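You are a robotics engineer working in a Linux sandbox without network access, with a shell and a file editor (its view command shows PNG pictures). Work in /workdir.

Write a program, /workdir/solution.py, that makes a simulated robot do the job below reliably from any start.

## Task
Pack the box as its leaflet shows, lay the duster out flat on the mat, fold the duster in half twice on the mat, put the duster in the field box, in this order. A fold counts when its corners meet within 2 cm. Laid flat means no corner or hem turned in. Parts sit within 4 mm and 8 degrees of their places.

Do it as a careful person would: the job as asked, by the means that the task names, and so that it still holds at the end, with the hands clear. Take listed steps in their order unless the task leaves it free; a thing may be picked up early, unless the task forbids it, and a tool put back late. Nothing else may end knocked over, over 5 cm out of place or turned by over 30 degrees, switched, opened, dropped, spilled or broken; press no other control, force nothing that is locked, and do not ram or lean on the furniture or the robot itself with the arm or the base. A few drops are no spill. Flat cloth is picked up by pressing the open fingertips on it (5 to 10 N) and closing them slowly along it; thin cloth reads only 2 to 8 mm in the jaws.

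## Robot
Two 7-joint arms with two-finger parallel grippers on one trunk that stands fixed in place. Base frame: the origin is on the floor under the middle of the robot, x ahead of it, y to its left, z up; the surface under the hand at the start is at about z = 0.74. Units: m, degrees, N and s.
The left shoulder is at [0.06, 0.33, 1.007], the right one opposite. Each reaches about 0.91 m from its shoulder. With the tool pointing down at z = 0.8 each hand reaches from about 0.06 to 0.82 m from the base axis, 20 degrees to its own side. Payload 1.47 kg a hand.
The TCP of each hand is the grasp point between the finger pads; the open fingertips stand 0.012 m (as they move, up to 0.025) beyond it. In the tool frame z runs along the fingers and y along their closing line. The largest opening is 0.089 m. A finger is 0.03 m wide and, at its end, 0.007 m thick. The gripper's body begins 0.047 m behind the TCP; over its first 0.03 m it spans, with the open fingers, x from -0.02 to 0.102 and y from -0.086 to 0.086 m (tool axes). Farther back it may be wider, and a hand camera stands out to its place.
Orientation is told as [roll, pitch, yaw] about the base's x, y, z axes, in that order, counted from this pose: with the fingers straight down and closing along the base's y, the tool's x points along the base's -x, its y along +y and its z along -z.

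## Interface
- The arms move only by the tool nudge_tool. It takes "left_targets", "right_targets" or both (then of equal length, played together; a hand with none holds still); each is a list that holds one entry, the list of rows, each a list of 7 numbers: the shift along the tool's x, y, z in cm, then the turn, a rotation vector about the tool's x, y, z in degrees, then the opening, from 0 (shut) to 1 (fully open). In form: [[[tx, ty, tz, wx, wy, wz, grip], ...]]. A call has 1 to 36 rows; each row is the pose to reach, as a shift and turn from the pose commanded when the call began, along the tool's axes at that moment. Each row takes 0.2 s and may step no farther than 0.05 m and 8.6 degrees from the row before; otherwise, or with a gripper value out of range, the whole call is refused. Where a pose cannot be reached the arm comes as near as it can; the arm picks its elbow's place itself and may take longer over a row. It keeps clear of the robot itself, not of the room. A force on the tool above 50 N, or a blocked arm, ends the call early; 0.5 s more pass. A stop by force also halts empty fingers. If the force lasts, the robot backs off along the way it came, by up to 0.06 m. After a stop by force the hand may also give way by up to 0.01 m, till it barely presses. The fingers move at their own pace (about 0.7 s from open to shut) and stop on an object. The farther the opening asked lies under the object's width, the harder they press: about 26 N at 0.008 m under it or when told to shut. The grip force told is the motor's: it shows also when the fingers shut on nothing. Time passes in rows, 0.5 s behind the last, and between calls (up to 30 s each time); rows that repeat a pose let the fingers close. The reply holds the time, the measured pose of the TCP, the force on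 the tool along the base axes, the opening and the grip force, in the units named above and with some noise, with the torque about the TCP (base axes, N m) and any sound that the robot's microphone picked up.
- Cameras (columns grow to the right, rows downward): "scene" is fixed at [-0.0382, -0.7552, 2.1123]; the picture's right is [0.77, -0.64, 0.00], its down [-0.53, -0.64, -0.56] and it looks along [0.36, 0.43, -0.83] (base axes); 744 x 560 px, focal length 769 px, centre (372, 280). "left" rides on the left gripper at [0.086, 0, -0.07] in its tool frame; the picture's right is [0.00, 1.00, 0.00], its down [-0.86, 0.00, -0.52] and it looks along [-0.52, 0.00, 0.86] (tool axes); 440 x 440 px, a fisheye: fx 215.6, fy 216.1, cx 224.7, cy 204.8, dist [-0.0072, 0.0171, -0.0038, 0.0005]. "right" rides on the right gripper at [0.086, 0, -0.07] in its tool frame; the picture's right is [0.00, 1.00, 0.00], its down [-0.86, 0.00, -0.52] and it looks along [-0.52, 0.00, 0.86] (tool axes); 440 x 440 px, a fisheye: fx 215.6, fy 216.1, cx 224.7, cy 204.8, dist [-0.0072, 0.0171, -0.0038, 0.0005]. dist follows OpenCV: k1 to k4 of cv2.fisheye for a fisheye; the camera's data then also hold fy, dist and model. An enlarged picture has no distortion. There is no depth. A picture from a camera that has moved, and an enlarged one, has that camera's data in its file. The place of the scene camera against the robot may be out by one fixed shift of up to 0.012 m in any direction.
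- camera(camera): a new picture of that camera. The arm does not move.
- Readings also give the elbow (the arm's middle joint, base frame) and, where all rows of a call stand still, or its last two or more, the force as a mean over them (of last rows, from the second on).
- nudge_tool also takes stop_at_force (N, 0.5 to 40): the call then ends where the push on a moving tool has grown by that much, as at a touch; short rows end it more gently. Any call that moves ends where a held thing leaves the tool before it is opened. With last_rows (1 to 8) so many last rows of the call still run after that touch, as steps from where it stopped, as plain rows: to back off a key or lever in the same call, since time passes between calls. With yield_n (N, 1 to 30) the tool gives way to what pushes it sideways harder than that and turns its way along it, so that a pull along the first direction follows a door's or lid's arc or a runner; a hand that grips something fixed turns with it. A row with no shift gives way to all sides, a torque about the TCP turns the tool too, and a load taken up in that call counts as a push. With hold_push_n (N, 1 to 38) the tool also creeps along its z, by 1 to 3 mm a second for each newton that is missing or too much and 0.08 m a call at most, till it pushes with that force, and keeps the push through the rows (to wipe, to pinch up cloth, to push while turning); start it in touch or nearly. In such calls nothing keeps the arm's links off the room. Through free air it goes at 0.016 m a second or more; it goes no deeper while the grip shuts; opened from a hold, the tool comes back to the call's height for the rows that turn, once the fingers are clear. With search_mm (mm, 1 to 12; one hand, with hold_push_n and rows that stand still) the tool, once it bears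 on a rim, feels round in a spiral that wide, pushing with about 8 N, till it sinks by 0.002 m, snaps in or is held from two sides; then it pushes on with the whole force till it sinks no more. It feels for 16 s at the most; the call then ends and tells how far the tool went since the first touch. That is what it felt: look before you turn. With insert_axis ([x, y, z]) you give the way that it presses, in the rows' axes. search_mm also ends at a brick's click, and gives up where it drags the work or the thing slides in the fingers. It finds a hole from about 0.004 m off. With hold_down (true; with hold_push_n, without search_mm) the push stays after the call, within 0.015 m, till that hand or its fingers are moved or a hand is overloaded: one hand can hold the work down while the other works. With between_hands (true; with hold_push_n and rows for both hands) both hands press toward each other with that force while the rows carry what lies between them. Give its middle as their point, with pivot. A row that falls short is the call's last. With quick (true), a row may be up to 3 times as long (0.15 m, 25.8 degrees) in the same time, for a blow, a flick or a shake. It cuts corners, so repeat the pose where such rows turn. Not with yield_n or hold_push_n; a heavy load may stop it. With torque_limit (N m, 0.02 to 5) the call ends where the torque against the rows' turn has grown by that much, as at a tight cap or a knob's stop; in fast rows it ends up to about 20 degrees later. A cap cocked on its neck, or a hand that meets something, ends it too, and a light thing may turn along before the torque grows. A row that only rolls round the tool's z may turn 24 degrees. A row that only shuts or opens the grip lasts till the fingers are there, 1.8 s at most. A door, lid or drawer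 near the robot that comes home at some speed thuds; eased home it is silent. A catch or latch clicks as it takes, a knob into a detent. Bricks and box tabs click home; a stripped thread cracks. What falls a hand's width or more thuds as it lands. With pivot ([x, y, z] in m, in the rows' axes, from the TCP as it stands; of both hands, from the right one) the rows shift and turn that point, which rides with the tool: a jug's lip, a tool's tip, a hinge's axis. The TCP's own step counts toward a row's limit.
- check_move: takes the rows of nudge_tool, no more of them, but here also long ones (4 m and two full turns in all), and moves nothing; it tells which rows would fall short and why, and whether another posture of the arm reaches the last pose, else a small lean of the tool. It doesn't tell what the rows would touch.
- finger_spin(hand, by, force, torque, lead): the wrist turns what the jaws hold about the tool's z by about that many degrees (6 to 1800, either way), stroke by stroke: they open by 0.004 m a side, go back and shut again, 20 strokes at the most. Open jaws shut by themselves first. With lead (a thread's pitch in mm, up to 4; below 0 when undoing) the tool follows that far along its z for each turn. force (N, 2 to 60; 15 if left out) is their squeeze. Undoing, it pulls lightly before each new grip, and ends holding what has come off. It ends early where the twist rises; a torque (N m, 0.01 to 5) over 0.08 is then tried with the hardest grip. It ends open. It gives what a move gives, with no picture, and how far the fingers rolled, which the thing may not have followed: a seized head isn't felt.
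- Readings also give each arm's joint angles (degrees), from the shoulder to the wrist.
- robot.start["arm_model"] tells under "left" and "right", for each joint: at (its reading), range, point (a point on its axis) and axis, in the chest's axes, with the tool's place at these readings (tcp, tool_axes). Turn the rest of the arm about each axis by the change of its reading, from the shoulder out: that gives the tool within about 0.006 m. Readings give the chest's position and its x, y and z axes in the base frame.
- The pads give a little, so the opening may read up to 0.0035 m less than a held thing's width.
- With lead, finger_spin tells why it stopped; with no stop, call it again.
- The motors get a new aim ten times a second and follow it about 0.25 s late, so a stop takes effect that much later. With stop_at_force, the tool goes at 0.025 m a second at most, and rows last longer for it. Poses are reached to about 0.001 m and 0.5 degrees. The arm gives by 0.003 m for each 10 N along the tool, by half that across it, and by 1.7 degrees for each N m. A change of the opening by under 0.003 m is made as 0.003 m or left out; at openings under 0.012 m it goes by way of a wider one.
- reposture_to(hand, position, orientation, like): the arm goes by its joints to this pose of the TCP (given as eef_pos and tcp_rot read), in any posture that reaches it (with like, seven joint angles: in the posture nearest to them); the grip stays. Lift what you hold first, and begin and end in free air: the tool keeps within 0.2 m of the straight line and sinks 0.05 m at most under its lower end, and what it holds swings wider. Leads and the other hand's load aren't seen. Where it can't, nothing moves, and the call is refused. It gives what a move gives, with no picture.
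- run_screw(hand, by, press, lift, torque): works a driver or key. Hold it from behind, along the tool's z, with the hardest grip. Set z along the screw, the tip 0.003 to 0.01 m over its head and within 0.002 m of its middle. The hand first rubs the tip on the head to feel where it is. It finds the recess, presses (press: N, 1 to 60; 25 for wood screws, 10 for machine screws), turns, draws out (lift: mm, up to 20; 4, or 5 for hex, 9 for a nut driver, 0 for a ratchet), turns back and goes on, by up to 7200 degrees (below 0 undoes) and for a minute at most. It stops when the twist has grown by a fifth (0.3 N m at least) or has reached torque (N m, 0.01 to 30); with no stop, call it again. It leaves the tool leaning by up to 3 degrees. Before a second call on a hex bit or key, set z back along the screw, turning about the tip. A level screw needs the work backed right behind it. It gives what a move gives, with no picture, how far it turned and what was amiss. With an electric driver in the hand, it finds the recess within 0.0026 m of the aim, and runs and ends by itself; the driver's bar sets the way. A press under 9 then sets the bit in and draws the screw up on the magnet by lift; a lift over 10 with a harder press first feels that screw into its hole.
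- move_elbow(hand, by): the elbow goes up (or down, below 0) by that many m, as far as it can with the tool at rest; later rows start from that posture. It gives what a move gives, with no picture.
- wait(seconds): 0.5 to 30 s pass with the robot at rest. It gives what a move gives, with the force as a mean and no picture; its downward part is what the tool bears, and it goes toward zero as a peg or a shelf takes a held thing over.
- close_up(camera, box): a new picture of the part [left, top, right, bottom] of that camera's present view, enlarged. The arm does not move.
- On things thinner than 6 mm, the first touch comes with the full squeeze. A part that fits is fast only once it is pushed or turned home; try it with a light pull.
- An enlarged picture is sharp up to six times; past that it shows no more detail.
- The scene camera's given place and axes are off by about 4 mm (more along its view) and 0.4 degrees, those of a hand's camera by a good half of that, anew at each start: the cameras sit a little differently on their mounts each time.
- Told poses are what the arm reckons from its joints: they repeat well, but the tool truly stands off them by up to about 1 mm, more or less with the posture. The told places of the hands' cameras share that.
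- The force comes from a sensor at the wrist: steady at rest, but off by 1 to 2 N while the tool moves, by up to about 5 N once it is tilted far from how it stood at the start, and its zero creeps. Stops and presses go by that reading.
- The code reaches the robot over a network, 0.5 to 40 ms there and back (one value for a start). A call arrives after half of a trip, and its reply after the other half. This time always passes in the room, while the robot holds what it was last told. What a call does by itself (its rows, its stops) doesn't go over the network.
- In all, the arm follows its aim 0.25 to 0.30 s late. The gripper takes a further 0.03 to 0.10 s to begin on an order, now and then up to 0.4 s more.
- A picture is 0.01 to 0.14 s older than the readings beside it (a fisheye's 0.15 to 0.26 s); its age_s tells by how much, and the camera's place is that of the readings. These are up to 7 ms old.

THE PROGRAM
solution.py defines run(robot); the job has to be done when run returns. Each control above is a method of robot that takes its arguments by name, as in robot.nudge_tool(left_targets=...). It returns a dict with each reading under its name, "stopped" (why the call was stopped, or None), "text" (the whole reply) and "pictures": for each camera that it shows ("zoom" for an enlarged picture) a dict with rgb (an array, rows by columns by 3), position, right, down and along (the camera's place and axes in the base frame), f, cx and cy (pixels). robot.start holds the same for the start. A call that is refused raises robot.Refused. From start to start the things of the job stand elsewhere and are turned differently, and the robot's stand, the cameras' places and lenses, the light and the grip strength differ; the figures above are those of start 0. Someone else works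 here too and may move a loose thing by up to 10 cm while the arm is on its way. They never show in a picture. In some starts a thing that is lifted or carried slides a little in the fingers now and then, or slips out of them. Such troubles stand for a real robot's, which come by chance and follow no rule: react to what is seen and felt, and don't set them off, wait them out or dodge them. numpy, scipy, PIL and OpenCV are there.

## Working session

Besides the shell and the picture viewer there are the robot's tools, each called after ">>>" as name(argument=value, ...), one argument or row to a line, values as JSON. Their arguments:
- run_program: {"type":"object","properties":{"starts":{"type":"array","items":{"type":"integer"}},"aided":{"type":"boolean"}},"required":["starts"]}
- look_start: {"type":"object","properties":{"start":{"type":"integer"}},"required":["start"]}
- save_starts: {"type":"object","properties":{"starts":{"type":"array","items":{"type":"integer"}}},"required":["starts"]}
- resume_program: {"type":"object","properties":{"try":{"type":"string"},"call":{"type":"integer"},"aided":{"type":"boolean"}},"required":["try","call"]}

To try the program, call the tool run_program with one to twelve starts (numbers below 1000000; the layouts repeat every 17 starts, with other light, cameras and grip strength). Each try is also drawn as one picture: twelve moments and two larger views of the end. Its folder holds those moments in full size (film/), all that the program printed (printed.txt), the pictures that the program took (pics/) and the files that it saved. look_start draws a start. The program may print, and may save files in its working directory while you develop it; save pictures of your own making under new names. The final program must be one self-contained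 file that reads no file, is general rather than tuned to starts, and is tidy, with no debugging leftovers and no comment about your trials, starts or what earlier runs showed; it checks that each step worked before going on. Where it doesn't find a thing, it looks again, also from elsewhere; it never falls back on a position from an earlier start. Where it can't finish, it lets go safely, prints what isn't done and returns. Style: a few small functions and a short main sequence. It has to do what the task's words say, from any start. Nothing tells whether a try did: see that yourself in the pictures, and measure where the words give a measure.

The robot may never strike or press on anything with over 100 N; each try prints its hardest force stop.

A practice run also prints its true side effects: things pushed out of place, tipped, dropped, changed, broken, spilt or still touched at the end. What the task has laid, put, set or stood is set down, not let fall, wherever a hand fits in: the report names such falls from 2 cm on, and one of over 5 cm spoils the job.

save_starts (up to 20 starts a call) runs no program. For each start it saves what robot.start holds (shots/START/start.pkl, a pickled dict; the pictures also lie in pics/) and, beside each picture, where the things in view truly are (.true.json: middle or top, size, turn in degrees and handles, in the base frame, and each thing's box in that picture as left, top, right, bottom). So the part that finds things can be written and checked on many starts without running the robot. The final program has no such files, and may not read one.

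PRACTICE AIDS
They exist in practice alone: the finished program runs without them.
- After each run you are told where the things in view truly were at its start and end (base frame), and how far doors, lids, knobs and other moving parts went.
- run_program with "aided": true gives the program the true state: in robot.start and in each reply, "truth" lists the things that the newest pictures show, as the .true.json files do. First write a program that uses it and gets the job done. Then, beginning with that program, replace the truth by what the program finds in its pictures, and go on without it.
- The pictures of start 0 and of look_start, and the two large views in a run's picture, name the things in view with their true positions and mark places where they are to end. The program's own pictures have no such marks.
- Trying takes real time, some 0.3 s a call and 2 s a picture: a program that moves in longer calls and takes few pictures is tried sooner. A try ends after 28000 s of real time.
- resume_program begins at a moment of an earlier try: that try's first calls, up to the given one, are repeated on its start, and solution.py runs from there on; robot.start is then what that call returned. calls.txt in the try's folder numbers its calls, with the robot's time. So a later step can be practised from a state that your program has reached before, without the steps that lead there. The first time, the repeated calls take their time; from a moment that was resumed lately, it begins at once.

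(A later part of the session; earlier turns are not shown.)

View /workdir/tmp/m.png

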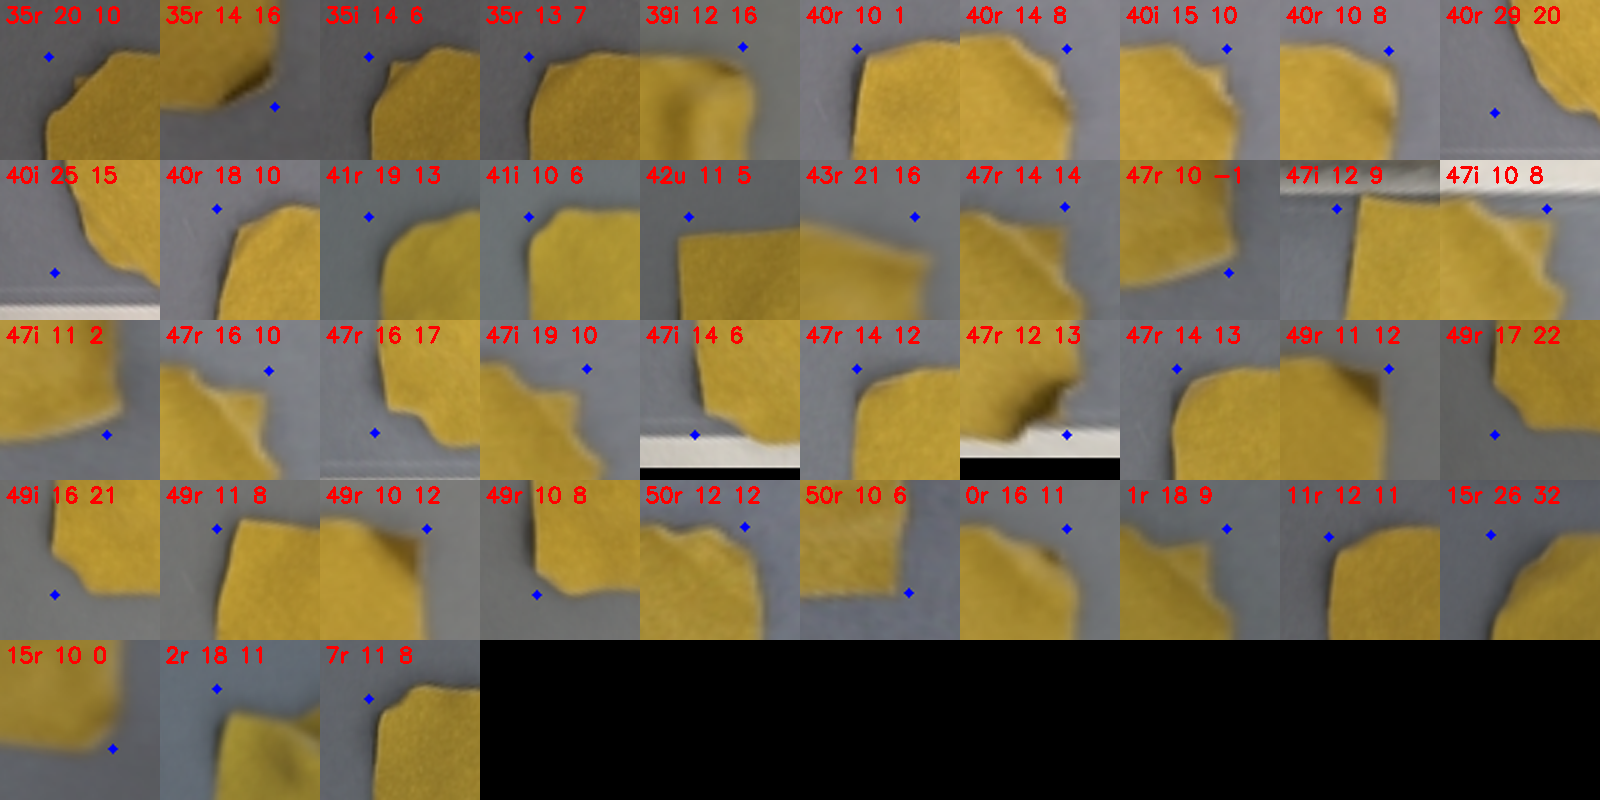

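```bash
cd /workdir && for s in 35 36 41 42 43 49 50; do grep -m1 MEASURE runs/088_start$s/log.txt; done; grep -A14 'TRACE pinch1' runs/088_start40/log.txt | cut -c1-330; echo; grep -B7 -m1 'TROUBLE a hand was stopped' runs/088_start39/log.txt | cut -c1-330;  grep -B9 -m1 'TROUBLE the duster slipped' runs/088_start39/log.txt | cut -c1-250; grep -B2 -A3 'stopped' runs/088_start39/log.txt | grep -i -B2 'NOTE' | cut -c1-330
```

```text
MEASURE [0.469 0.028] [0.413 0.312] 89.8 stray 0.0043
MEASURE [0.446 0.069] [0.409 0.309] 85.9 stray 0.006
MEASURE [0.54  0.031] [0.413 0.312] -89.3 stray 0.0074
MEASURE [0.438 0.096] [0.411 0.312] -88.4 stray 0.0035
MEASURE [0.533 0.032] [0.413 0.312] -88.0 stray 0.0054
MEASURE [0.467 0.03 ] [0.418 0.317] 0.7 stray 0.0035
MEASURE [0.473 0.029] [0.416 0.316] 4.0 stray 0.0046
TRACE pinch1 1.2 [[207, -148, 1], [206, 131, 6], [-204, 134, 3], [-204, -135, 1]] hands [[192.0, -0.0], [-192.0, 0.0]]
  [1326s sim 423.4] 11 rows l [0.6458, -0.012, 0.9193] [2.7, 3.3, -174.9] F [-2.0, 0.2, -0.2] w 0.0027 e [0.23, 0.14, 1.16] q7 17 | r [0.2547, -0.0221, 0.9223] [1.8, -2.4, -176.4] F [1.6, -0.2, 1.0] w 0.0027 e [0.15, -0.41, 1.28] q7 75
  NOTE ['right hand out of reach, approached as far as the arm can: row 7 (row 7: the arm would meet the other arm; short by 0.022 m and 2.0 degrees)']
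short {'left': (array([  0.646,  -0.012,   0.919, 185.022,   3.525,  -2.398,   0.   ]), array([  0.676,  -0.082,   0.924, 192.   ,  11.644,  -7.774,   0.   ])), 'right': (array([  0.255,  -0.022,   0.922, 183.638,  -2.281,  -1.948,   0.   ]), array([  0.298,  -0.162,   0.924, 192.   , -12.004,  -8.477,   0.   ]))}
TROUBLE a hand was stopped on its way
ELBOW right [0.1111, -0.389, 1.2941] 424.4
  [1338s sim 425.9] 3 rows l [0.6555, 0.0345, 0.9491] [2.8, 3.3, -174.9] F [-1.7, -0.2, 0.2] w 0.0027 e [0.23, 0.17, 1.19] q7 16 | r [0.2646, 0.0249, 0.9515] [1.9, -2.5, -176.4] F [1.7, -0.4, 0.5] w 0.0027 e [0.1, -0.34, 1.3] q7 63
  [1346s sim 427.2] 4 rows l [0.6571, 0.0346, 0.785] [0.3, 0.4, -175.2] F [-1.7, 0.0, 0.8] w 0.0027 e [0.26, 0.14, 1.13] q7 14 | r [0.2644, 0.0259, 0.7848] [0.0, -0.1, -176.2] F [1.9, -0.2, 1.1] w 0.0027 e [0.07, -0.22, 1.28] q7 44
  [1351s sim 428.1] 1 rows l [0.6566, 0.0361, 0.7834] [0.2, 0.3, -175.1] F [0.3, 0.2, 0.0] w 0.0176 e [0.26, 0.14, 1.13] q7 14 | r [0.2639, 0.0251, 0.7841] [0.0, -0.1, -176.2] F [-0.1, -0.2, 1.2] w 0.018 e [0.07, -0.23, 1.28] q7 44
  [1356s sim 429.4] 3 rows l [0.6565, 0.0353, 0.8741] [0.1, 0.3, -175.1] F [0.2, 0.1, 0.0] w 0.0176 e [0.25, 0.16, 1.16] q7 16 | r [0.2638, 0.0246, 0.874] [0.0, 0.0, -176.2] F [-0.1, -0.7, 0.5] w 0.018 e [0.1, -0.31, 1.3] q7 62
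  [1359s sim 432.1] 7 rows l [0.5036, 0.0607, 1.1199] [0.1, 0.2, -90.1] F [0.0, 0.4, 0.1] w 0.0884 e [0.12, 0.2, 1.27] q7 106 | r [0.4207, -0.3597, 1.0186] [0.0, 0.0, -179.8] F [0.1, 0.0, 0.8] w 0.0888 e [0.04, -0.54, 1.22] q7 32
  picture TRUTH [[0.657, 0.032, 0.742], [0.661, 0.04, 0.741], [0.256, 0.038, 0.741], [0.261, 0.031, 0.741]] open 0.35 top 0.764
REPORT None 432 s share 0.35 off 111 bias 6 gaps [200, 7, 210, 2] true [233, 58, 243, 50] 0.35 0.764
  [1364s sim 434.0] 5 rows l [0.5486, 0.3412, 1.0189] [-0.1, -0.2, -179.8] F [0.0, 0.2, 0.0] w 0.0884 e [0.13, 0.29, 1.29] q7 -8 | r [0.4207, -0.3593, 1.0188] [0.0, 0.0, -179.8] F [-0.3, -0.2, 1.0] w 0.0888 e [0.04, -0.54, 1.22] q7 32
ELBOW right [-0.0051, -0.381, 1.293] 435.5

  [1555s sim 463.4] 3 rows l [0.4613, 0.2791, 1.1028] [-0.1, 0.1, 180.0] F [0.2, 0.3, -0.4] w 0.0024 e [0.04, 0.31, 1.3] q7 3 | r [0.5231, 0.0678, 0.766] [-0.3, -0.1, -166.1] F [-0.2, 0.0, 2.5] w 0.0451 e [0.18, -0.12, 1.17] q7 8
  [1560s sim 465.3] 4 rows l [0.4612, 0.279, 1.1028] [-0.1, 0.1, 180.0] F [-0.2, 0.2, -0.2] w 0.0024 e [0.04, 0.31, 1.3] q7 3 | r [0.5231, 0.068, 0.7656] [-0.5, 0.2, -166.0] F [-1.4, 0.4, 7.8] w 0.0449 e [0.18, -0.11, 1.17] q7 7
  [1571s sim 468.1] 11 rows l [0.4611, 0.2789, 1.1029] [-0.2, 0.1, 180.0] F [-0.1, 0.2, -0.3] w 0.0024 e [0.04, 0.31, 1.3] q7 3 | r [0.5195, 0.0858, 0.7674] [0.3, 0.0, -166.1] F [-1.8, -3.0, 9.3] w 0.004 e [0.18, -0.11, 1.17] q7 10
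widths {'right': 0.004}
  [1577s sim 469.0] 10 rows l [0.4779, 0.2743, 1.096] [-0.2, 0.0, 179.8] F [1.4, 1.7, -2.0] w 0.0029 e [0.05, 0.31, 1.3] q7 4 | r [0.528, 0.0635, 0.7815] [1.4, -0.5, -167.8] F [-1.0, 0.7, -0.4] w 0.004 e [0.18, -0.11, 1.17] q7 10
  NOTE ['stopped in row 3 (right hand): the force on the tool passed its limit at 50 N (the readings are from after the stop); the commanded pose is now the me']
short {'left': (array([  0.478,   0.274,   1.096, 179.8  ,   0.001,   0.2  ,   0.   ]), array([  0.65 ,   0.229,   1.034, 180.   ,   0.   ,   0.   ,   0.   ])), 'right': (array([  0.528,   0.064,   0.781, 192.206,  -0.193,  -1.474,   0.   ]), array([  0.65 ,  -0.169,   1.034, 180.   ,   0.   ,   0.   ,   0.   ]))}
TROUBLE a hand was stopped on its way
  [1165s sim 364.6] 4 rows l [0.2851, 0.1658, 0.8552] [0.4, 0.1, -130.9] F [0.1, -0.1, -0.3] w 0.0439 e [-0.05, 0.34, 1.28] q7 73 | r [0.3057, -0.1228, 0.8549] [0.3, 0.0, 139.3] F [-0.3, 0.0, 0.1] w 0.0449 e [0.06, -0.39, 1.3] q7 92
  [1167s sim 365.8] 3 rows l [0.2857, 0.1638, 0.7656] [-0.3, -0.1, -131.0] F [0.1, 0.2, 0.1] w 0.0439 e [0.05, 0.3, 1.3] q7 77 | r [0.3062, -0.1218, 0.7657] [0.2, -0.1, 139.3] F [-0.4, 0.1, 0.1] w 0.0449 e [0.1, -0.3, 1.3] q7 82
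  [1173s sim 367.7] 4 rows l [0.2873, 0.163, 0.7642] [0.3, 0.0, -131.0] F [-0.5, -1.1, 5.4] w 0.0449 e [0.06, 0.3, 1.3] q7 77 | r [0.3076, -0.1221, 0.7652] [-0.5, -0.2, 138.8] F [-0.3, 0.6, 3.9] w 0.0439 e [0.1, -0.3, 1.3] q7 82
  [1183s sim 370.5] 11 rows l [0.3014, 0.1508, 0.7659] [-0.2, 0.3, -130.5] F [-3.7, 4.7, 19.3] w 0.0032 e [0.07, 0.3, 1.3] q7 81 | r [0.3205, -0.1055, 0.7661] [-0.1, 0.2, 139.3] F [-1.8, -1.0, 5.7] w 0.0019 e [0.1, -0.28, 1.3] q7 79
widths {'left': 0.0032, 'right': 0.0019}
  [1210s sim 376.3] 22 rows l [0.6703, 0.1602, 1.1709] [13.8, 7.5, -133.5] F [-0.3, 0.2, 0.1] w 0.0036 e [0.23, 0.3, 1.25] q7 65 | r [0.6694, -0.0991, 1.1726] [-16.2, 7.3, 134.3] F [-0.8, 0.4, -0.8] w 0.0019 e [0.22, -0.22, 1.23] q7 55
  [1238s sim 382.9] 25 rows l [0.2669, 0.1606, 0.7679] [0.3, -0.2, -134.8] F [0.4, 0.3, -0.2] w 0.0036 e [0.04, 0.31, 1.3] q7 73 | r [0.2663, -0.0987, 0.7677] [0.0, -0.1, 134.9] F [-0.6, 0.2, 0.5] w 0.0004 e [0.09, -0.31, 1.3] q7 98
  NOTE ['stopped in row 25 (right hand): the held thing left the tool; the commanded pose is now the measured one']
short {'left': (array([  0.267,   0.161,   0.768, 225.201,   0.072,  -0.353,   0.   ]), array([  0.265,   0.16 ,   0.769, 225.342,   0.   ,   0.   ,   0.   ])), 'right': (array([  0.266,  -0.099,   0.768, 134.9  ,  -0.071,   0.071,   0.   ]), array([
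TROUBLE the duster slipped
  [47s sim 27.6] 2 rows l [0.5492, 0.3488, 1.0205] [-0.1, -0.2, -180.0] F [-0.1, -0.2, 0.0] w 0.0888 e [0.12, 0.33, 1.3] q7 -2 | r [0.4758, -0.3236, 0.898] [-0.1, 0.3, 89.8] F [0.0, -0.2, -1.7] w 0.034 e [0.09, -0.32, 1.3] q7 90
  [51s sim 30.2] 9 rows l [0.5492, 0.3488, 1.0205] [-0.1, -0.2, -180.0] F [-0.1, 0.1, 0.0] w 0.0888 e [0.12, 0.33, 1.3] q7 -2 | r [0.4764, -0.324, 0.858] [-0.1, 0.3, 89.8] F [-0.3, 0.1, -1.6] w 0.034 e [0.11, -0.33, 1.3] q7 91
  NOTE ["stopped in row 9 (right hand): the force on the tool changed by as much as was asked; the commanded pose now lies on the row's line, as far along as t"]
--
  [79s sim 46.4] 2 rows l [0.5492, 0.3488, 1.0205] [-0.1, -0.2, -180.0] F [0.1, -0.1, 0.0] w 0.0888 e [0.12, 0.33, 1.3] q7 -2 | r [0.4763, -0.3663, 0.8869] [-0.2, 0.4, 90.1] F [0.2, 0.1, -2.2] w 0.034 e [0.09, -0.33, 1.3] q7 85
  [81s sim 47.5] 9 rows l [0.5492, 0.3488, 1.0205] [-0.1, -0.2, -180.0] F [0.2, -0.2, -0.2] w 0.0888 e [0.12, 0.33, 1.3] q7 -2 | r [0.4763, -0.3664, 0.8852] [-0.1, 0.4, 90.1] F [0.0, -0.1, -1.9] w 0.034 e [0.1, -0.33, 1.3] q7 85
  NOTE ["stopped in row 2 (right hand): the force on the tool changed by as much as was asked; the commanded pose now lies on the row's line, as far along as t"]
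--
DOWN 38.9 [ 0.  -0.1 -1.9] [0.0, 0.0, 0.0]
  [91s sim 53.2] 3 rows l [0.5492, 0.3488, 1.0205] [-0.1, -0.2, -180.0] F [0.2, 0.0, -0.2] w 0.0888 e [0.12, 0.33, 1.3] q7 -2 | r [0.4779, -0.3649, 0.8512] [0.1, 0.1, 90.0] F [0.1, -0.3, -0.4] w 0.034 e [0.12, -0.34, 1.3] q7 85
  NOTE ['the right tool went since the first touch: [0.0004, 0.0016, -0.0338]', 'stopped in row 3 (right hand): it sank and bears again, or is held from two sides; the commanded pose is now the measured one']
--
  [118s sim 68.4] 2 rows l [0.5492, 0.3489, 1.0205] [-0.1, -0.2, -180.0] F [-0.1, 0.1, -0.2] w 0.0888 e [0.12, 0.33, 1.3] q7 -2 | r [0.4765, -0.4146, 0.8653] [0.0, 0.0, 90.0] F [-0.1, -0.2, -0.8] w 0.03 e [0.11, -0.34, 1.3] q7 78
  [121s sim 70.8] 9 rows l [0.5492, 0.3488, 1.0205] [-0.1, -0.2, -180.0] F [0.1, 0.0, 0.1] w 0.0888 e [0.12, 0.33, 1.3] q7 -2 | r [0.4773, -0.4147, 0.8282] [0.0, 0.0, 90.0] F [0.0, -0.2, -0.3] w 0.03 e [0.13, -0.34, 1.3] q7 79
  NOTE ["stopped in row 9 (right hand): the force on the tool changed by as much as was asked; the commanded pose now lies on the row's line, as far along as t"]
--
  [146s sim 85.8] 2 rows l [0.5492, 0.3488, 1.0205] [-0.1, -0.2, -180.0] F [0.0, -0.1, 0.1] w 0.0888 e [0.12, 0.33, 1.3] q7 -2 | r [0.4763, -0.4711, 0.9146] [-0.3, -0.8, 89.8] F [0.2, -0.1, -0.6] w 0.0355 e [0.1, -0.34, 1.3] q7 71
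  [150s sim 88.4] 9 rows l [0.5492, 0.3488, 1.0205] [-0.1, -0.2, -180.0] F [0.0, -0.2, 0.1] w 0.0888 e [0.12, 0.33, 1.3] q7 -2 | r [0.477, -0.4714, 0.8739] [0.1, -1.0, 89.8] F [0.0, -0.1, 0.3] w 0.0355 e [0.12, -0.35, 1.3] q7 70
  NOTE ["stopped in row 9 (right hand): the force on the tool changed by as much as was asked; the commanded pose now lies on the row's line, as far along as t"]
--
  [179s sim 105.8] 28 rows l [0.5492, 0.3489, 1.0205] [-0.1, -0.2, -180.0] F [0.2, 0.0, 0.1] w 0.0888 e [0.12, 0.33, 1.3] q7 -2 | r [0.3666, -0.1024, 0.8408] [-0.2, 0.0, -89.8] F [0.2, -0.1, -0.7] w 0.048 e [0.08, -0.3, 1.3] q7 -56
  [182s sim 107.9] 7 rows l [0.5492, 0.3489, 1.0205] [-0.1, -0.2, -180.0] F [-0.1, 0.2, 0.2] w 0.0888 e [0.12, 0.33, 1.3] q7 -2 | r [0.3661, -0.1027, 0.8118] [0.1, -0.2, -89.8] F [0.1, 0.1, 0.6] w 0.048 e [0.1, -0.3, 1.3] q7 -53
  NOTE ["stopped in row 7 (right hand): the force on the tool changed by as much as was asked; the commanded pose now lies on the row's line, as far along as t"]
--
  [228s sim 136.1] 2 rows l [0.5492, 0.3488, 1.0205] [-0.1, -0.2, -180.0] F [0.2, -0.2, -0.2] w 0.0888 e [0.12, 0.33, 1.3] q7 -2 | r [0.4765, -0.5217, 0.8599] [0.2, -0.2, 90.3] F [-0.1, -0.1, -0.5] w 0.048 e [0.14, -0.37, 1.29] q7 65
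  [230s sim 137.2] 9 rows l [0.5492, 0.3488, 1.0205] [-0.1, -0.2, -180.0] F [-0.1, 0.1, -0.2] w 0.0888 e [0.12, 0.33, 1.3] q7 -2 | r [0.4762, -0.5215, 0.8527] [0.1, -0.2, 90.3] F [0.2, -0.3, 0.3] w 0.048 e [0.14, -0.37, 1.29] q7 65
  NOTE ["stopped in row 3 (right hand): the force on the tool changed by as much as was asked; the commanded pose now lies on the row's line, as far along as t"]
--
DOWN 33.2 [ 0.2 -0.3  0.3] [-0.02, -0.05, 0.0]
  [245s sim 144.4] 3 rows l [0.5492, 0.3489, 1.0205] [-0.1, -0.2, -180.0] F [-0.1, -0.2, -0.1] w 0.0888 e [0.12, 0.33, 1.3] q7 -2 | r [0.4766, -0.5198, 0.8187] [0.1, -0.1, 89.7] F [-0.2, 0.4, 0.6] w 0.048 e [0.16, -0.37, 1.28] q7 66
  NOTE ['the right tool went since the first touch: [-0.0004, 0.0021, -0.0339]', 'stopped in row 3 (right hand): it sank and bears again, or is held from two sides; the commanded pose is now the measured one']
--
  [815s sim 259.4] 12 rows l [0.6502, 0.2011, 1.0345] [0.2, 0.1, -180.0] F [0.5, -1.5, -0.1] w 0.0043 e [0.24, 0.3, 1.25] q7 14 | r [0.6494, -0.1405, 1.0315] [0.1, -0.1, 179.9] F [-0.2, 1.8, -0.2] w 0.004 e [0.23, -0.2, 1.21] q7 4
  [820s sim 260.6] 18 rows l [0.6503, 0.2027, 1.0351] [0.6, 0.3, 180.0] F [0.3, -3.5, -0.3] w 0.0036 e [0.24, 0.3, 1.25] q7 14 | r [0.649, -0.1422, 1.0321] [-0.1, -0.1, 179.8] F [-0.2, 3.9, -0.9] w 0.0036 e [0.23, -0.2, 1.21] q7 4
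  NOTE ["stopped in row 3 (left hand): the force on the tool changed by as much as was asked; the commanded pose now lies on the row's line, as far along as th"]
--
  [903s sim 282.8] 12 rows l [0.6492, 0.1944, 1.0765] [-0.2, -0.2, -135.4] F [0.1, -0.1, 0.1] w 0.0032 e [0.25, 0.3, 1.24] q7 60 | r [0.6493, -0.1358, 1.0749] [1.8, -0.9, -45.1] F [-0.2, 0.6, -0.3] w 0.0024 e [0.24, -0.23, 1.23] q7 -125
  [917s sim 286.7] 18 rows l [0.65, 0.2375, 1.0786] [-0.2, -0.2, -134.9] F [0.2, -1.3, -0.1] w 0.0032 e [0.24, 0.31, 1.24] q7 56 | r [0.6498, -0.1777, 1.0778] [0.1, 0.0, -45.3] F [-0.5, 1.8, -0.4] w 0.0024 e [0.24, -0.24, 1.23] q7 -129
  NOTE ["stopped in row 17 (left hand): the force on the tool changed by as much as was asked; the commanded pose now lies on the row's line, as far along as t"]
--
  [1210s sim 376.3] 22 rows l [0.6703, 0.1602, 1.1709] [13.8, 7.5, -133.5] F [-0.3, 0.2, 0.1] w 0.0036 e [0.23, 0.3, 1.25] q7 65 | r [0.6694, -0.0991, 1.1726] [-16.2, 7.3, 134.3] F [-0.8, 0.4, -0.8] w 0.0019 e [0.22, -0.22, 1.23] q7 55
  [1238s sim 382.9] 25 rows l [0.2669, 0.1606, 0.7679] [0.3, -0.2, -134.8] F [0.4, 0.3, -0.2] w 0.0036 e [0.04, 0.31, 1.3] q7 73 | r [0.2663, -0.0987, 0.7677] [0.0, -0.1, 134.9] F [-0.6, 0.2, 0.5] w 0.0004 e [0.09, -0.31, 1.3] q7 98
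  NOTE ['stopped in row 25 (right hand): the held thing left the tool; the commanded pose is now the measured one']
--
widths {'right': 0.004}
  [1577s sim 469.0] 10 rows l [0.4779, 0.2743, 1.096] [-0.2, 0.0, 179.8] F [1.4, 1.7, -2.0] w 0.0029 e [0.05, 0.31, 1.3] q7 4 | r [0.528, 0.0635, 0.7815] [1.4, -0.5, -167.8] F [-1.0, 0.7, -0.4] w 0.004 e [0.18, -0.11, 1.17] q7 10
  NOTE ['stopped in row 3 (right hand): the force on the tool passed its limit at 50 N (the readings are from after the stop); the commanded pose is now the me']
--
  [1920s sim 539.5] 11 rows l [0.6493, 0.248, 1.0311] [-0.1, 0.1, -179.9] F [-0.2, -0.4, -0.4] w 0.0036 e [0.24, 0.35, 1.25] q7 17 | r [0.6498, -0.1912, 1.0352] [-0.1, 0.0, 180.0] F [-1.0, 0.2, -0.6] w 0.0024 e [0.23, -0.22, 1.23] q7 -2
  [1929s sim 541.6] 18 rows l [0.6498, 0.2637, 1.0324] [0.0, 0.1, -179.8] F [0.2, -1.7, -0.5] w 0.004 e [0.24, 0.36, 1.25] q7 16 | r [0.6495, -0.206, 1.0345] [0.1, -0.1, -179.9] F [-0.7, 1.8, -0.5] w 0.0024 e [0.23, -0.22, 1.23] q7 -2
  NOTE ["stopped in row 8 (right hand): the force on the tool changed by as much as was asked; the commanded pose now lies on the row's line, as far along as t"]
--
  [2028s sim 563.6] 12 rows l [0.651, 0.1783, 1.0771] [-0.2, -0.1, -135.0] F [-0.3, 0.2, -0.2] w 0.0036 e [0.27, 0.32, 1.22] q7 69 | r [0.6498, -0.1183, 1.0747] [1.5, -0.9, -45.0] F [-0.7, 0.0, -0.5] w 0.0024 e [0.24, -0.23, 1.22] q7 -123
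  [2040s sim 566.6] 17 rows l [0.6504, 0.2092, 1.0778] [-0.1, -0.2, -135.0] F [-0.1, -1.3, -0.2] w 0.0036 e [0.26, 0.33, 1.23] q7 66 | r [0.6487, -0.1487, 1.0775] [0.5, -0.1, -45.2] F [-0.5, 1.7, -0.5] w 0.0024 e [0.24, -0.24, 1.22] q7 -126
  NOTE ["stopped in row 13 (left hand): the force on the tool changed by as much as was asked; the commanded pose now lies on the row's line, as far along as t"]
```

```bash
cd /workdir && cat dev/pack.py
```

```text
# ---------------------------------------------------------------- packing the box

HOVER = 0.93                        # height of the TCP with the fingertips over the tallest part
SLIDE = 0.02                        # how far a part may slide down in the jaws
SUNK = FOAM_TOP - BOX_FLOOR
# Spots on the mat, from its middle: for changing a grip, and for parts that are in the way.
NEAR_SPOTS, FAR_SPOTS = [(-0.12, -0.13), (-0.12, -0.03)], [(-0.1, 0.07), (-0.18, 0.09), (-0.06, 0)]


def hand_place(q):
    """The hand at a pose, as a place whose z runs from the fingertips to the wrist and whose x points away from the camera."""
    return np.r_[np.c_[orient(q[3], q[4:6]) @ TOOL_DOWN, q[:3]], [[0, 0, 0, 1]]]


def tips(width):
    """How far the fingertips stand beyond the TCP."""
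    return LOW - TABLE - retreat(width / FULL_OPEN)


def backed(q, by):
    """A pose drawn back along the fingers."""
    return np.r_[put(hand_place(q), [0, 0, by]), q[3:]]


def clearance(q, points):
    """The least gap between the hand at a pose and these points."""
    u, v, rise = put(np.linalg.inv(hand_place(q)), points).T
    rise, half = rise + tips(q[6] * FULL_OPEN), q[6] * FULL_OPEN / 2
    fingers = [abs(u) - 0.0175, 0.9 * (abs(v) - half - 0.007 - 0.47 * rise), -rise]
    body = [u - 0.025, -u - 0.105, abs(v) - 0.088, 0.79 * abs(v) - 0.61 * u - 0.088, 0.07 - rise]
    return min(np.max(fingers, 0).min(), np.max(body, 0).min())


class Grip:
    """A hold on a part: the place of the hand in the part's axes, and the width between the jaws."""

    def __init__(self, kind, hand):
        self.kind, self.hand = kind, hand
        self.width = kind.size[int(abs(hand[1, 1]) > 0.7)]
        self.fits = upright(hand) and (kind.round or abs(hand[1, 1]) > 0.7 and (kind is PACK or hand[0, 0] < 0))
        self.squeeze = 0.005 if kind.round else 0.008

    def pose(self, place, gap=None):
        """The hand's pose with the part at this place, and the jaws shut on it or this much wider."""
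        hand = place @ self.hand
        yaw, lean = angles(hand[:3, :3] @ TOOL_DOWN)
        ahead = azimuth('right', hand[:3, 3])
        return pose(hand[:3, 3], ahead + (yaw - ahead) % 360, lean, (self.width + (gap or -self.squeeze)) / FULL_OPEN)

    def place(self, q):
        """Where the part is with the hand at this pose."""
        return hand_place(q) @ np.linalg.inv(self.hand)

    def clearance(self, q, points):
        """The least gap between these points and the hand with its part."""
        return min(clearance(q, points), self.kind.clearance(self.place(q), points))


def grip_at(kind, fingertips):
    """The grip with the fingertips at this place in the part's axes."""
    return Grip(kind, moved(fingertips, [0, 0, tips(Grip(kind, fingertips).width)]))


def grips_from_above(kind, place):
    """The grips on the upper end of a standing part or across a lying one, as (flaw, grip)."""
    if abs(place[2, 2]) > 0.7:
        end = np.eye(4) if upright(place) else moved(np.eye(4), 2 * kind.middle, [180, 0, 0])
        for turn, rise in itertools.product(range(0, 360, 10 if kind.round else 90), (0, 0.005, 0.01, 0.015)):
            grip = grip_at(kind, end @ frame(0, 0, turn, kind.hold + rise))
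            yield 0.3 * rise + 0.01 * (not grip.fits), grip
    else:
        for turn, roll, along, sink in itertools.product((0, 180), (0, -22, 22), (0, -0.012, 0.012, -0.024, 0.024), (0.012, 0.004, -0.008)):
            middle = put(place, [0, 0, 0.45 * kind.shoulder + along])
            depth = min(sink, middle[2] - TABLE - (0.014 if roll else 0.003))
            if depth > (0.001 if kind.round else 0.011 + middle[2] - put(place, kind.corners)[:, 2].max()):
                fingertips = moved(moved(frame(*middle[:2], bearing(place[:, 2]) + turn, middle[2]), [0, 0, 0], [roll, 0, 0]), [0, 0, -depth])
                yield 0.1 * abs(along) - 0.3 * depth + 0.0004 * abs(roll), grip_at(kind, np.linalg.inv(place) @ fingertips)


class Packer:
    def __init__(self, arms, mat):
        self.arms, self.mat, self.error, self.gains = arms, mat, np.zeros(6), np.ones(3)
        self.box, self.loose, self.packed, self.grip = None, [], 0, None
        self.suspect, self.failed, self.searches = None, [], 0
        # The backs of the signs on the next table.
        self.signs = np.array([[x, mat[1] - 0.69, z] for x in np.arange(0.2, 0.9, 0.01) for z in (0.76, 0.88, 1.005)])

    def slot(self, index):
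        return moved(self.box, [FOAM_X, SLOTS[index][1], BOX_FLOOR], [0, 0, -90])

    def bay(self):
        """The box's free compartment."""
        return Rect(*put(self.box, [BAY_X, 0, 0])[:2], bearing(self.box[:, 0]), 0.195, 0.242)

    def known(self):
        return self.loose + [(SLOTS[i][0], self.slot(i)) for i in range(self.packed)]

    def missing(self):
        kinds = [kind for kind, _ in SLOTS]
        return [kind for kind in dict.fromkeys(kinds) if kinds.count(kind) > sum(k is kind for k, _ in self.known())]

    def obstacles(self, but=None):
        walls = [put(self.box, beads(corners)) for corners, _ in RIM + FOAM + HOLES]
        return np.vstack([put(place, kind.skin) for kind, place in self.known() if place is not but] + walls + [self.signs])

    def go(self, poses, **options):
        if not self.arms.move({'right': poses}, **options):
            raise Trouble('the hand was stopped on its way')

    # ---- looking

    def view(self, centre, height, yaw=90):
        self.arms.aim_camera({'right': reaching('right', [*(np.asarray(centre[:2]) - 0.05 * unit(yaw)), height], yaw, 1)})

    def look(self, points, error=None):
        pic = remounted(self.arms.zoom('right', points), self.error if error is None else error)
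        return {**pic, 'rgb': np.uint8(np.clip(pic['rgb'] * self.gains, 0, 255))}

    def locate_box(self):
        """Finds the box, and from two opposite views its exact place and the error of the camera's mount."""
        stages = [(0.015, RIM + FOAM), (0.008, RIM + FOAM)] + [(reach, RIM + FOAM + HOLES) for reach in (0.004, 0.002, 0.001)]
        for centre in self.mat + [[0, -0.44], [-0.08, -0.55], [-0.08, -0.3]]:
            self.view(centre, 1.14)
            pic = self.look(square(centre, (0.3, 0.24)))
            box, self.gains = find_box(pic, centre), self.gains * colour_gains(pic)
            if box is not None:
                pics = []
                for yaw in (270, 90):
                    self.view(put(box, [FOAM_X, 0, 0]), 0.99, yaw)
                    pics.append(self.look(square(box[:2, 3], (0.15, 0.14), TABLE + BOX[2]), np.zeros(6)))
                box, share, error = fit_box(pics, box, stages, calibrate=True)
                note('BOX', box[:2, 3] * 1000, round(bearing(box[:, 0]), 2), round(share, 2), error * [1e3, 1e3, 1e3, 1, 1, 1])  # debug
                if share > 0.3:
                    self.box, self.error = box, self.error if self.packed else error
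                    return
        raise Trouble('the field box is not in sight')

    def may_rest(self, kind, centre, radius, in_slots):
        """A test whether a place is near this point, within reach, and clear of the foam and of the known parts."""
        to_foam, known = np.linalg.inv(moved(self.box, [FOAM_X, 0, 0])), [put(place, k.middle) for k, place in self.known()]

        def allowed(place):
            spine = put(place, np.outer(np.linspace(0, 2, 5), kind.middle))
            return (dist(spine[2, :2], centre[:2]) < radius and dist(spine[2, :2], SHOULDER['right'][:2]) < 0.69 and 0.2 < spine[2, 0] < 0.735
                    and (in_slots and upright(place) or (abs(put(to_foam, spine)) > [0.03, 0.125, FOAM_TOP - 0.01]).any(1).all())
                    and all(dist(spine[2], middle) > 0.022 for middle in known))
        return allowed

    def explained(self):
        """The solids whose colours in a picture need no other part to explain them."""
        parts = [(put(place, kind.corners), colour) for kind, place in self.known() for _, colour in kind.solids + kind.labels]
        return parts + [(put(self.box, corners), 'wood') for corners, _ in HOLES]

    def examine(self, kind, middle):
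        """Looks at a spot from two sides, and lists the part if it is there."""
        over, pics = [middle[0], max(middle[1], self.mat[1] - 0.59), 0.975], []
        for yaw in (90, 270) if self.arms.now('right')[3] < 180 else (270, 90):
            self.arms.aim_camera({'right': reaching('right', over, yaw + (0, 40, -30)[self.searches % 3], 0.6)})
            pics.append(self.look(square(middle, (0.095, 0.095), 0.785)))
            keep('examine', pics[-1], self.arms)  # debug
        score, place = find_in_space(pics, kind, self.may_rest(kind, middle, 0.06, True), self.explained())
        note('EXAMINE', kind.name, middle, round(score, 2), *(() if place is None else (put(place, kind.middle), 'tilt', round(np.degrees(np.arccos(place[2, 2]))), truth_near(kind, place))))  # debug
        if score > max(0.52, 0.62 - 0.025 * self.searches) and self.may_rest(kind, middle, 0.08, True)(place):
            flat = levelled(kind, place)
            self.loose.append((kind, flat if abs(put(flat, kind.corners) - put(place, kind.corners)).max() < 0.008 else place))

    def survey(self):
        """Lists the parts that are not packed yet. While some are missing, it looks farther round, and for fallen ones."""
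        self.loose, examined = [], []
        near, aside = (put(self.box, [0.165, -0.01, 0])[:2], 90), (self.mat + [-0.14, -0.03], 90)
        others = [(self.box[:2, 3], 90), (put(self.box, [0.2, -0.03, 0])[:2], 270), (self.mat + [0.08, -0.17], 270), (near[0] + [0.05, -0.1], 90)]
        for index, (centre, yaw) in enumerate([near, aside, near] + others + [aside]):
            self.view(centre, 1.14, yaw)
            pic = self.look(square(centre + [0.04, 0], (0.17, 0.22), 0.82))
            keep('survey', pic, self.arms)  # debug
            for kind in self.missing():
                found = find_standing(pic, kind, self.may_rest(kind, centre, 0.3, False))
                note('SURVEY', index, kind.name, [(round(s, 2), np.round(p[:2, 3] * 1000).tolist(), round(bearing(p[:, 0]))) for s, p in found if s > 0.4])  # debug
                for score, place in found:
                    if score > (0.72 if kind is CHECKER else 0.62) and kind is not self.suspect and kind in self.missing():
                        self.loose.append((kind, place))
            for kind in self.missing() if index > 1 else ():
                for score, place in find_fallen(pic, kind, self.may_rest(kind, centre, 0.3, True), self.explained())[:20]:
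                    middle = put(place, kind.middle)
                    fresh = all(dist(middle[:2], m[:2]) > 0.05 for k, m in examined if k is kind) and self.may_rest(kind, centre, 0.3, True)(place)
                    if fresh and score > (0.6 if kind is PACK else 0.5) - 0.035 * (index - 2) and kind in self.missing():
                        examined.append((kind, middle))
                        self.examine(kind, middle)
            if not self.missing():
                return

    def seated(self):
        """Whether the next slot holds its part."""
        kind, place = SLOTS[self.packed][0], self.slot(self.packed)
        q = pose([*place[:2, 3], HOVER + 0.01], bearing(self.box[:, 0]) + 90, grip=0.6)
        if dist(q[:3], self.arms.pos('right')) > 0.02:
            self.arms.aim_camera({'right': q})
        pic = self.look(put(place, prism(0.07, 0.07, SUNK, kind.size[2])))
        keep('placed', pic, self.arms)  # debug
        score = max(resemblance(pic, kind, moved(place, [x, y, 0]), SUNK)[0] for x in (-0.002, 0, 0.002) for y in (-0.002, 0, 0.002))
        note('SEATED', kind.name, round(score, 2), truth_near(kind, place))  # debug
        return score > 0.6

    # ---- taking

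    def grips(self, kind, place):
        """The ways to take a part, as (merit, grip)."""
        others = self.obstacles(but=place)
        others = np.vstack([others[np.linalg.norm(others[:, :2] - place[:2, 3], axis=1) < 0.25], [0, 0, 0]])
        for flaw, grip in grips_from_above(kind, place):
            q = grip.pose(place, 0.012)
            gap, strain = clearance(q, others), wrist_turn('right', q, q[3])
            failures = sum(dist(q[:3], f[:3]) < 0.01 and abs(q[3] - f[3]) < 30 for f in self.failed)
            if gap > 0.002 and strain < 166 and failures < 2:
                yield (min(gap, 0.012) - flaw - 0.00001 * abs(q[3] - 90) - 0.1 * max(0, hull(q)[:, 0].max() - 0.75)
                       - 0.0003 * max(0, strain - 150) - 0.005 * failures), grip

    def choose(self):
        """The part for the next slot or, if the fingers have no room there, a part beside it."""
        wanted = [(kind, place) for kind, place in self.loose if kind is SLOTS[self.packed][0]]
        self.searches = 0 if wanted else self.searches + 1
        if not wanted:
            raise Trouble('the next part is not in sight')
        apart = [min(dist(put(place, kind.middle)[:2], put(w, k.middle)[:2]) for k, w in wanted) for kind, place in self.loose]
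        options = [(merit - 0.02 * (not upright(place)) - 10 * d, (kind, place))
                   for d, (kind, place) in zip(apart, self.loose) if d < 0.15 for merit, _ in self.grips(kind, place)]
        return max(options, key=lambda option: option[0], default=(0, wanted[0]))[1]

    def inspect(self, kind, place, q):
        """Corrects a standing part's place by a close look from above this pose."""
        height = max(HOVER, *(put(p, k.corners)[:, 2].max() + 0.045 for k, p in self.loose))
        if self.arms.pos('right')[2] < 1:
            self.go([self.arms.now('right') + 0.06 * UP, pose([*q[:2], 0.99], q[3], grip=q[6])], quick=True)
        self.arms.aim_camera({'right': pose([*q[:2], height], q[3], grip=q[6])})
        pic = self.look(put(place, prism(0.07, 0.07, 0, kind.size[2])))
        keep('hover', pic, self.arms)  # debug
        score, seen = next(iter(find_standing(pic, kind, lambda p: dist(p[:2, 3], place[:2, 3]) < 0.03)), (0, place))
        note('HOVER', round(score, 2), np.round(seen[:2, 3] * 1000, 1), round(bearing(seen[:, 0]), 1), upright(seen), truth_near(kind, seen))  # debug
        if score < 0.6:
            raise Trouble('the part is not where it was')
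        place[:] = seen

    def approach(self, kind, place):
        """The grip for a part, or None. Over one that was only seen from afar, it hovers till a close look confirms its place."""
        arms, afar = self.arms, kind is not self.suspect and place[2, 2] > 0.999 and place[2, 3] < TABLE + 0.001
        for looks in range(5):
            def here(q):
                return looks > 0 and dist(q[:2], arms.pos('right')[:2]) < 0.015 and abs(q[3] - arms.now('right')[3]) < 25
            _, grip = max(self.grips(kind, place), key=lambda g: g[0] + 0.003 * here(g[1].pose(place)), default=(0, None))
            note('GRIP', kind.name, *(() if grip is None else (grip.fits, grip.pose(place), 'gap', round(clearance(grip.pose(place, 0.012), self.obstacles(but=place)), 4))))  # debug
            if grip is None or not afar or here(grip.pose(place)):
                break
            self.inspect(kind, place, grip.pose(place, 0.012))
        return grip

    def descend(self, q, last, force):
        """Goes to a pose from above, and feels its way over the last stretch along the fingers."""
        near = backed(q, last)
        self.go([near + max(0, self.arms.pos('right')[2] - near[2]) * UP, near], step=0.035)
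        self.arms.move({'right': [q]}, stop_at_force=force)

    def take(self, grip, place):
        arms, q = self.arms, grip.pose(place, 0.012)
        self.failed.append(q)
        self.descend(q, put(np.linalg.inv(hand_place(q)) @ place, grip.kind.corners)[:, 2].max() + tips(grip.width) + 0.008, 6)
        note('TAKE', 1000 * (arms.pos('right') - q[:3]), arms.force('right'))  # debug
        if dist(arms.pos('right'), q[:3]) > 0.007:
            raise Trouble('the fingers meet something')
        arms.send({'right': [arms.but('right', grip=grip.pose(place)[6])] * 2})
        self.grip = Grip(grip.kind, np.linalg.inv(place) @ hand_place(arms.now('right')))
        self.loose = [(k, p) for k, p in self.loose if p is not place]
        self.check_hold()
        self.failed.pop()

    def pull_clear(self, kind, place):
        """Slides or rolls a lying part sideways, into the open, under the shut fingertips."""
        things, middle = self.obstacles(but=place), put(place, [0, 0, 0.5 * kind.shoulder])
        sides = bearing(place[:, 2]) + np.array([90, -90])
        side = max(sides, key=lambda b: kind.clearance(frame(*0.03 * unit(b), 0, 0.03) @ place, things) + clearance(
            pose([*(middle[:2] + 0.04 * unit(b)), LOW], b), things))
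        top = np.r_[middle[:2] + 0.004 * unit(side), middle[2] + tips(0)]
        poses = [pose(top, azimuth('right', top) + (yaw - azimuth('right', top)) % 360) for yaw in (side, side + 180)]
        q = max(poses, key=lambda q: min(0.003, clearance(q + 0.012 * UP, things)) - 0.001 * max(0, wrist_turn('right', q, q[3]) - 150))
        stroke, gain = (0.018, 0.009) if kind.round else (0.035, 0.035)
        for done in np.arange(0, 0.03, gain):
            self.descend(shifted(q, side, done), 0.04, 2)
            self.arms.send({'right': [shifted(self.arms.now('right'), side, t * stroke) for t in (0, 0.2, 0.4, 0.6, 0.8, 1, 1)]}, hold_push_n=4)
            note('PULL', self.arms.pos('right'), self.arms.force('right'))  # debug
            self.go([self.arms.now('right') + 0.012 * UP])
        self.let_go()

    def holding(self):
        return self.grip is not None and abs(self.arms.width('right') - self.grip.width) < 0.003

    def check_hold(self):
        if not self.holding():
            raise Trouble('the part is not in the jaws')

    # ---- putting

    def carry(self, goal):
        """Carries the part to a little above this pose, just high enough to clear what stands on the way even if it slides."""
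        start, things, goal = self.arms.now('right'), self.obstacles(), goal + (SLIDE + 0.01) * UP
        way = np.linspace(start, goal, 30)
        height = next((z for z in np.arange(max(start[2] + SLIDE, goal[2]), 1.04, 0.005)
                       if all(self.grip.clearance(q + (z - SLIDE - q[2]) * UP, things) > 0.008 for q in way)), 1.04)
        note('CARRY', round(height, 3))  # debug
        self.go([np.r_[q[:2], height, q[3:6], goal[6]] for q in (start, start, goal)] + [goal] * 3, step=0.04)
        self.check_hold()

    def regauge(self):
        """Sees how the upright part really sits in the jaws."""
        kind, q = self.grip.kind, self.arms.now('right')
        place = self.grip.place(q)
        pic = self.look(put(place, prism(0.06, 0.06, -0.03, kind.size[2])))
        keep('held', pic, self.arms)  # debug
        seen, score = fit_held(pic, kind, place)
        rel = np.linalg.inv(place) @ seen  # debug
        note('HELD', round(score, 2), rel[:3, 3] * 1000, Rot.from_matrix(rel[:3, :3]).as_rotvec(degrees=True), truth_near(kind, seen))  # debug
        if score > 0.6:
            self.grip = Grip(kind, np.linalg.inv(seen) @ hand_place(q))

    def lower(self, q, force):
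        """Goes down toward a pose till the part bears on something; returns the way that is left."""
        self.arms.move({'right': [q - 0.004 * UP]}, step=0.005, stop_at_force=force)
        note('DOWN', round(1000 * (self.arms.pos('right')[2] - q[2]), 1), self.arms.force('right'), self.arms.state['right_torque'])  # debug
        return self.arms.pos('right')[2] - q[2]

    def let_go(self):
        """Opens the jaws a little and draws the fingers out along their length."""
        arms = self.arms
        q, self.grip = arms.but('right', grip=min(1, (arms.width('right') + 0.012) / FULL_OPEN)), None
        back = backed(q, 0.045)
        high = back + max(0, HOVER + 0.01 - back[2]) * UP
        arms.send({'right': [q]})
        arms.move({'right': [back, high] + [pose(high[:3], q[3], grip=q[6])] * 2})

    def insert(self):
        arms, kind = self.arms, self.grip.kind
        self.grip = Grip(kind, frame(0, 0, 180, self.grip.hand[2, 3]))
        self.carry(self.grip.pose(self.slot(self.packed)) + (BOX[2] - BOX_FLOOR) * UP)
        pic = self.look(put(self.slot(self.packed), prism(0.16, 0.12, 0.03, 0.04)))
        keep('slot', pic, arms)  # debug
        box, share, _ = fit_box([pic], self.box, [(reach, RIM + FOAM + HOLES) for reach in (0.003, 0.0015, 0.001)])
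        note('SLOT', (put(box, [FOAM_X, SLOTS[self.packed][1], 0]) - self.slot(self.packed)[:3, 3])[:2] * 1000, round(bearing(box[:, 0]), 2), round(share, 2))  # debug
        if share < 0.38:
            raise Trouble('the box is not where it was')
        self.box = box
        self.regauge()
        q = self.grip.pose(self.slot(self.packed))
        self.go([q + (SUNK + 0.012) * UP, q + (SUNK + 0.006) * UP])
        if self.lower(q, 5) > SUNK - 0.008 and self.holding():
            arms.send({'right': [arms.now('right')] * 3}, hold_push_n=10, search_mm=4)
            note('SEARCH', 1000 * (arms.pos('right') - q[:3]), arms.force('right'), arms.state['right_torque'])  # debug
        if arms.pos('right')[2] - q[2] > SUNK - 0.008:
            raise Trouble('the part does not find its slot')
        self.let_go()

    def set_down(self, place, spots, turns, room=0.02):
        """Puts the part on the mat, tilted as at this place, at the spot and turn that leave room and spare the wrist."""
        grip, things = self.grip, self.obstacles()

        def resting(spot, turn):
            turned = frame(0, 0, turn) @ place
            corners = put(turned, grip.kind.corners)
            return frame(*(self.mat + spot - corners.mean(0)[:2]), 0, TABLE - corners[:, 2].min()) @ turned

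        def merit(place):
            q = grip.pose(place, 0.03)
            return min(room, grip.clearance(q, things)) - 0.001 * max(0, wrist_turn('right', q, q[3]) - 130)
        place = max((resting(spot, turn) for spot in spots for turn in turns), key=merit)
        self.carry(grip.pose(place))
        self.lower(grip.pose(place), 2.5)
        self.let_go()
        return place

    def set_aside(self, spots):
        """Puts the part on the mat; if it is upright, turned so that it can be taken as its slot needs it."""
        place = levelled(self.grip.kind, self.grip.place(self.arms.now('right')))
        self.set_down(place, spots, np.arange(-90, 90, 30) - bearing(place[:, 0 if abs(place[2, 2]) > 0.7 else 2]))

    def stand_up(self):
        """Lays the lying part on the mat, takes it aslant there and tips it upright."""
        kind, heading = self.grip.kind, azimuth('right', self.mat + NEAR_SPOTS[0]) + 90
        place = levelled(kind, self.grip.place(self.arms.now('right')))
        middle = put(self.set_down(place, NEAR_SPOTS, [heading - bearing(place[:, 2])], 0.05), kind.middle)
        listed = len(self.loose)
        self.examine(kind, middle)
        if len(self.loose) == listed or abs(self.loose[-1][1][2, 2]) > 0.3:
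            raise Trouble('the part does not lie where it was laid')
        place = self.loose[-1][1]
        tip = put(place, [0, 0, kind.hold - 0.012])
        aslant = moved(frame(*tip[:2], bearing(place[:, 2]), max(tip[2] - 0.003, TABLE + 0.014)), [0, 0, 0], [0, 50, 0])
        self.take(grip_at(kind, np.linalg.inv(place) @ aslant), place)
        self.go([self.grip.pose(place) + 0.07 * UP])
        self.set_down(np.eye(4), NEAR_SPOTS, [heading + 90 - bearing(self.grip.hand[:, 1])], 0.04)

    def handle(self, kind, place):
        """Brings a part one step nearer to its slot, or out of the way. Tells whether it went into its slot."""
        grip = self.approach(kind, place)
        if grip is None:
            if abs(place[2, 2]) > 0.7:
                raise Trouble('the fingers have no room')
            self.pull_clear(kind, place)
            return False
        self.take(grip, place)
        if kind is not SLOTS[self.packed][0]:
            self.set_aside(FAR_SPOTS)
        elif place[2, 2] < -0.7:
            self.set_down(moved(np.eye(4), [0, 0, 0], [0, 130, 0]), NEAR_SPOTS, azimuth('right', self.mat + NEAR_SPOTS[0]) + np.array([90, -90]), 0.04)
        elif not upright(place):
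            self.stand_up()
        elif not grip.fits:
            self.set_aside(NEAR_SPOTS + FAR_SPOTS)
        else:
            self.insert()
            return True
        return False

    def recover(self):
        """After trouble, frees the hand and sees anew where the box is."""
        try:
            if self.holding():
                self.set_aside(NEAR_SPOTS + FAR_SPOTS)
        except Trouble:
            pass
        self.let_go()
        self.locate_box()

    def pack(self):
        self.locate_box()
        for attempt in range(40):
            kind = SLOTS[self.packed][0]
            try:
                self.survey()
                kind, place = self.choose()
                self.packed += self.handle(kind, place) and self.seated()
                self.suspect = None if upright(place) else kind
            except Trouble as trouble:
                note('TROUBLE', trouble, [(t['name'][:6], t['centre'], t['tilt']) for t in _things(self.arms.robot.camera(camera='right')) if t['name'] == kind.name])  # debug
                self.recover()
                self.packed += self.seated()
                self.suspect = kind
            if self.arms.state['time_s'] > CAP: return  # debug
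            if self.packed == len(SLOTS):
                return
        raise Trouble('the box is not packed')


def locate_mat(arms):
    """The middle of the mat, as the left hand's camera sees it."""
    for centre, yaw in (([0.48, 0.07], 270), ([0.48, 0.07], 90), ([0.44, 0.15], 250), ([0.5, 0], 270)):
        arms.aim_camera({'left': reaching('left', [*(centre - 0.05 * unit(yaw)), 1.2], yaw, 1)})
        mat = find_mat(arms.zoom('left', square(centre, (0.32, 0.4))), centre)
        if mat is not None:
            return mat
    raise Trouble('the mat is not in sight')
```

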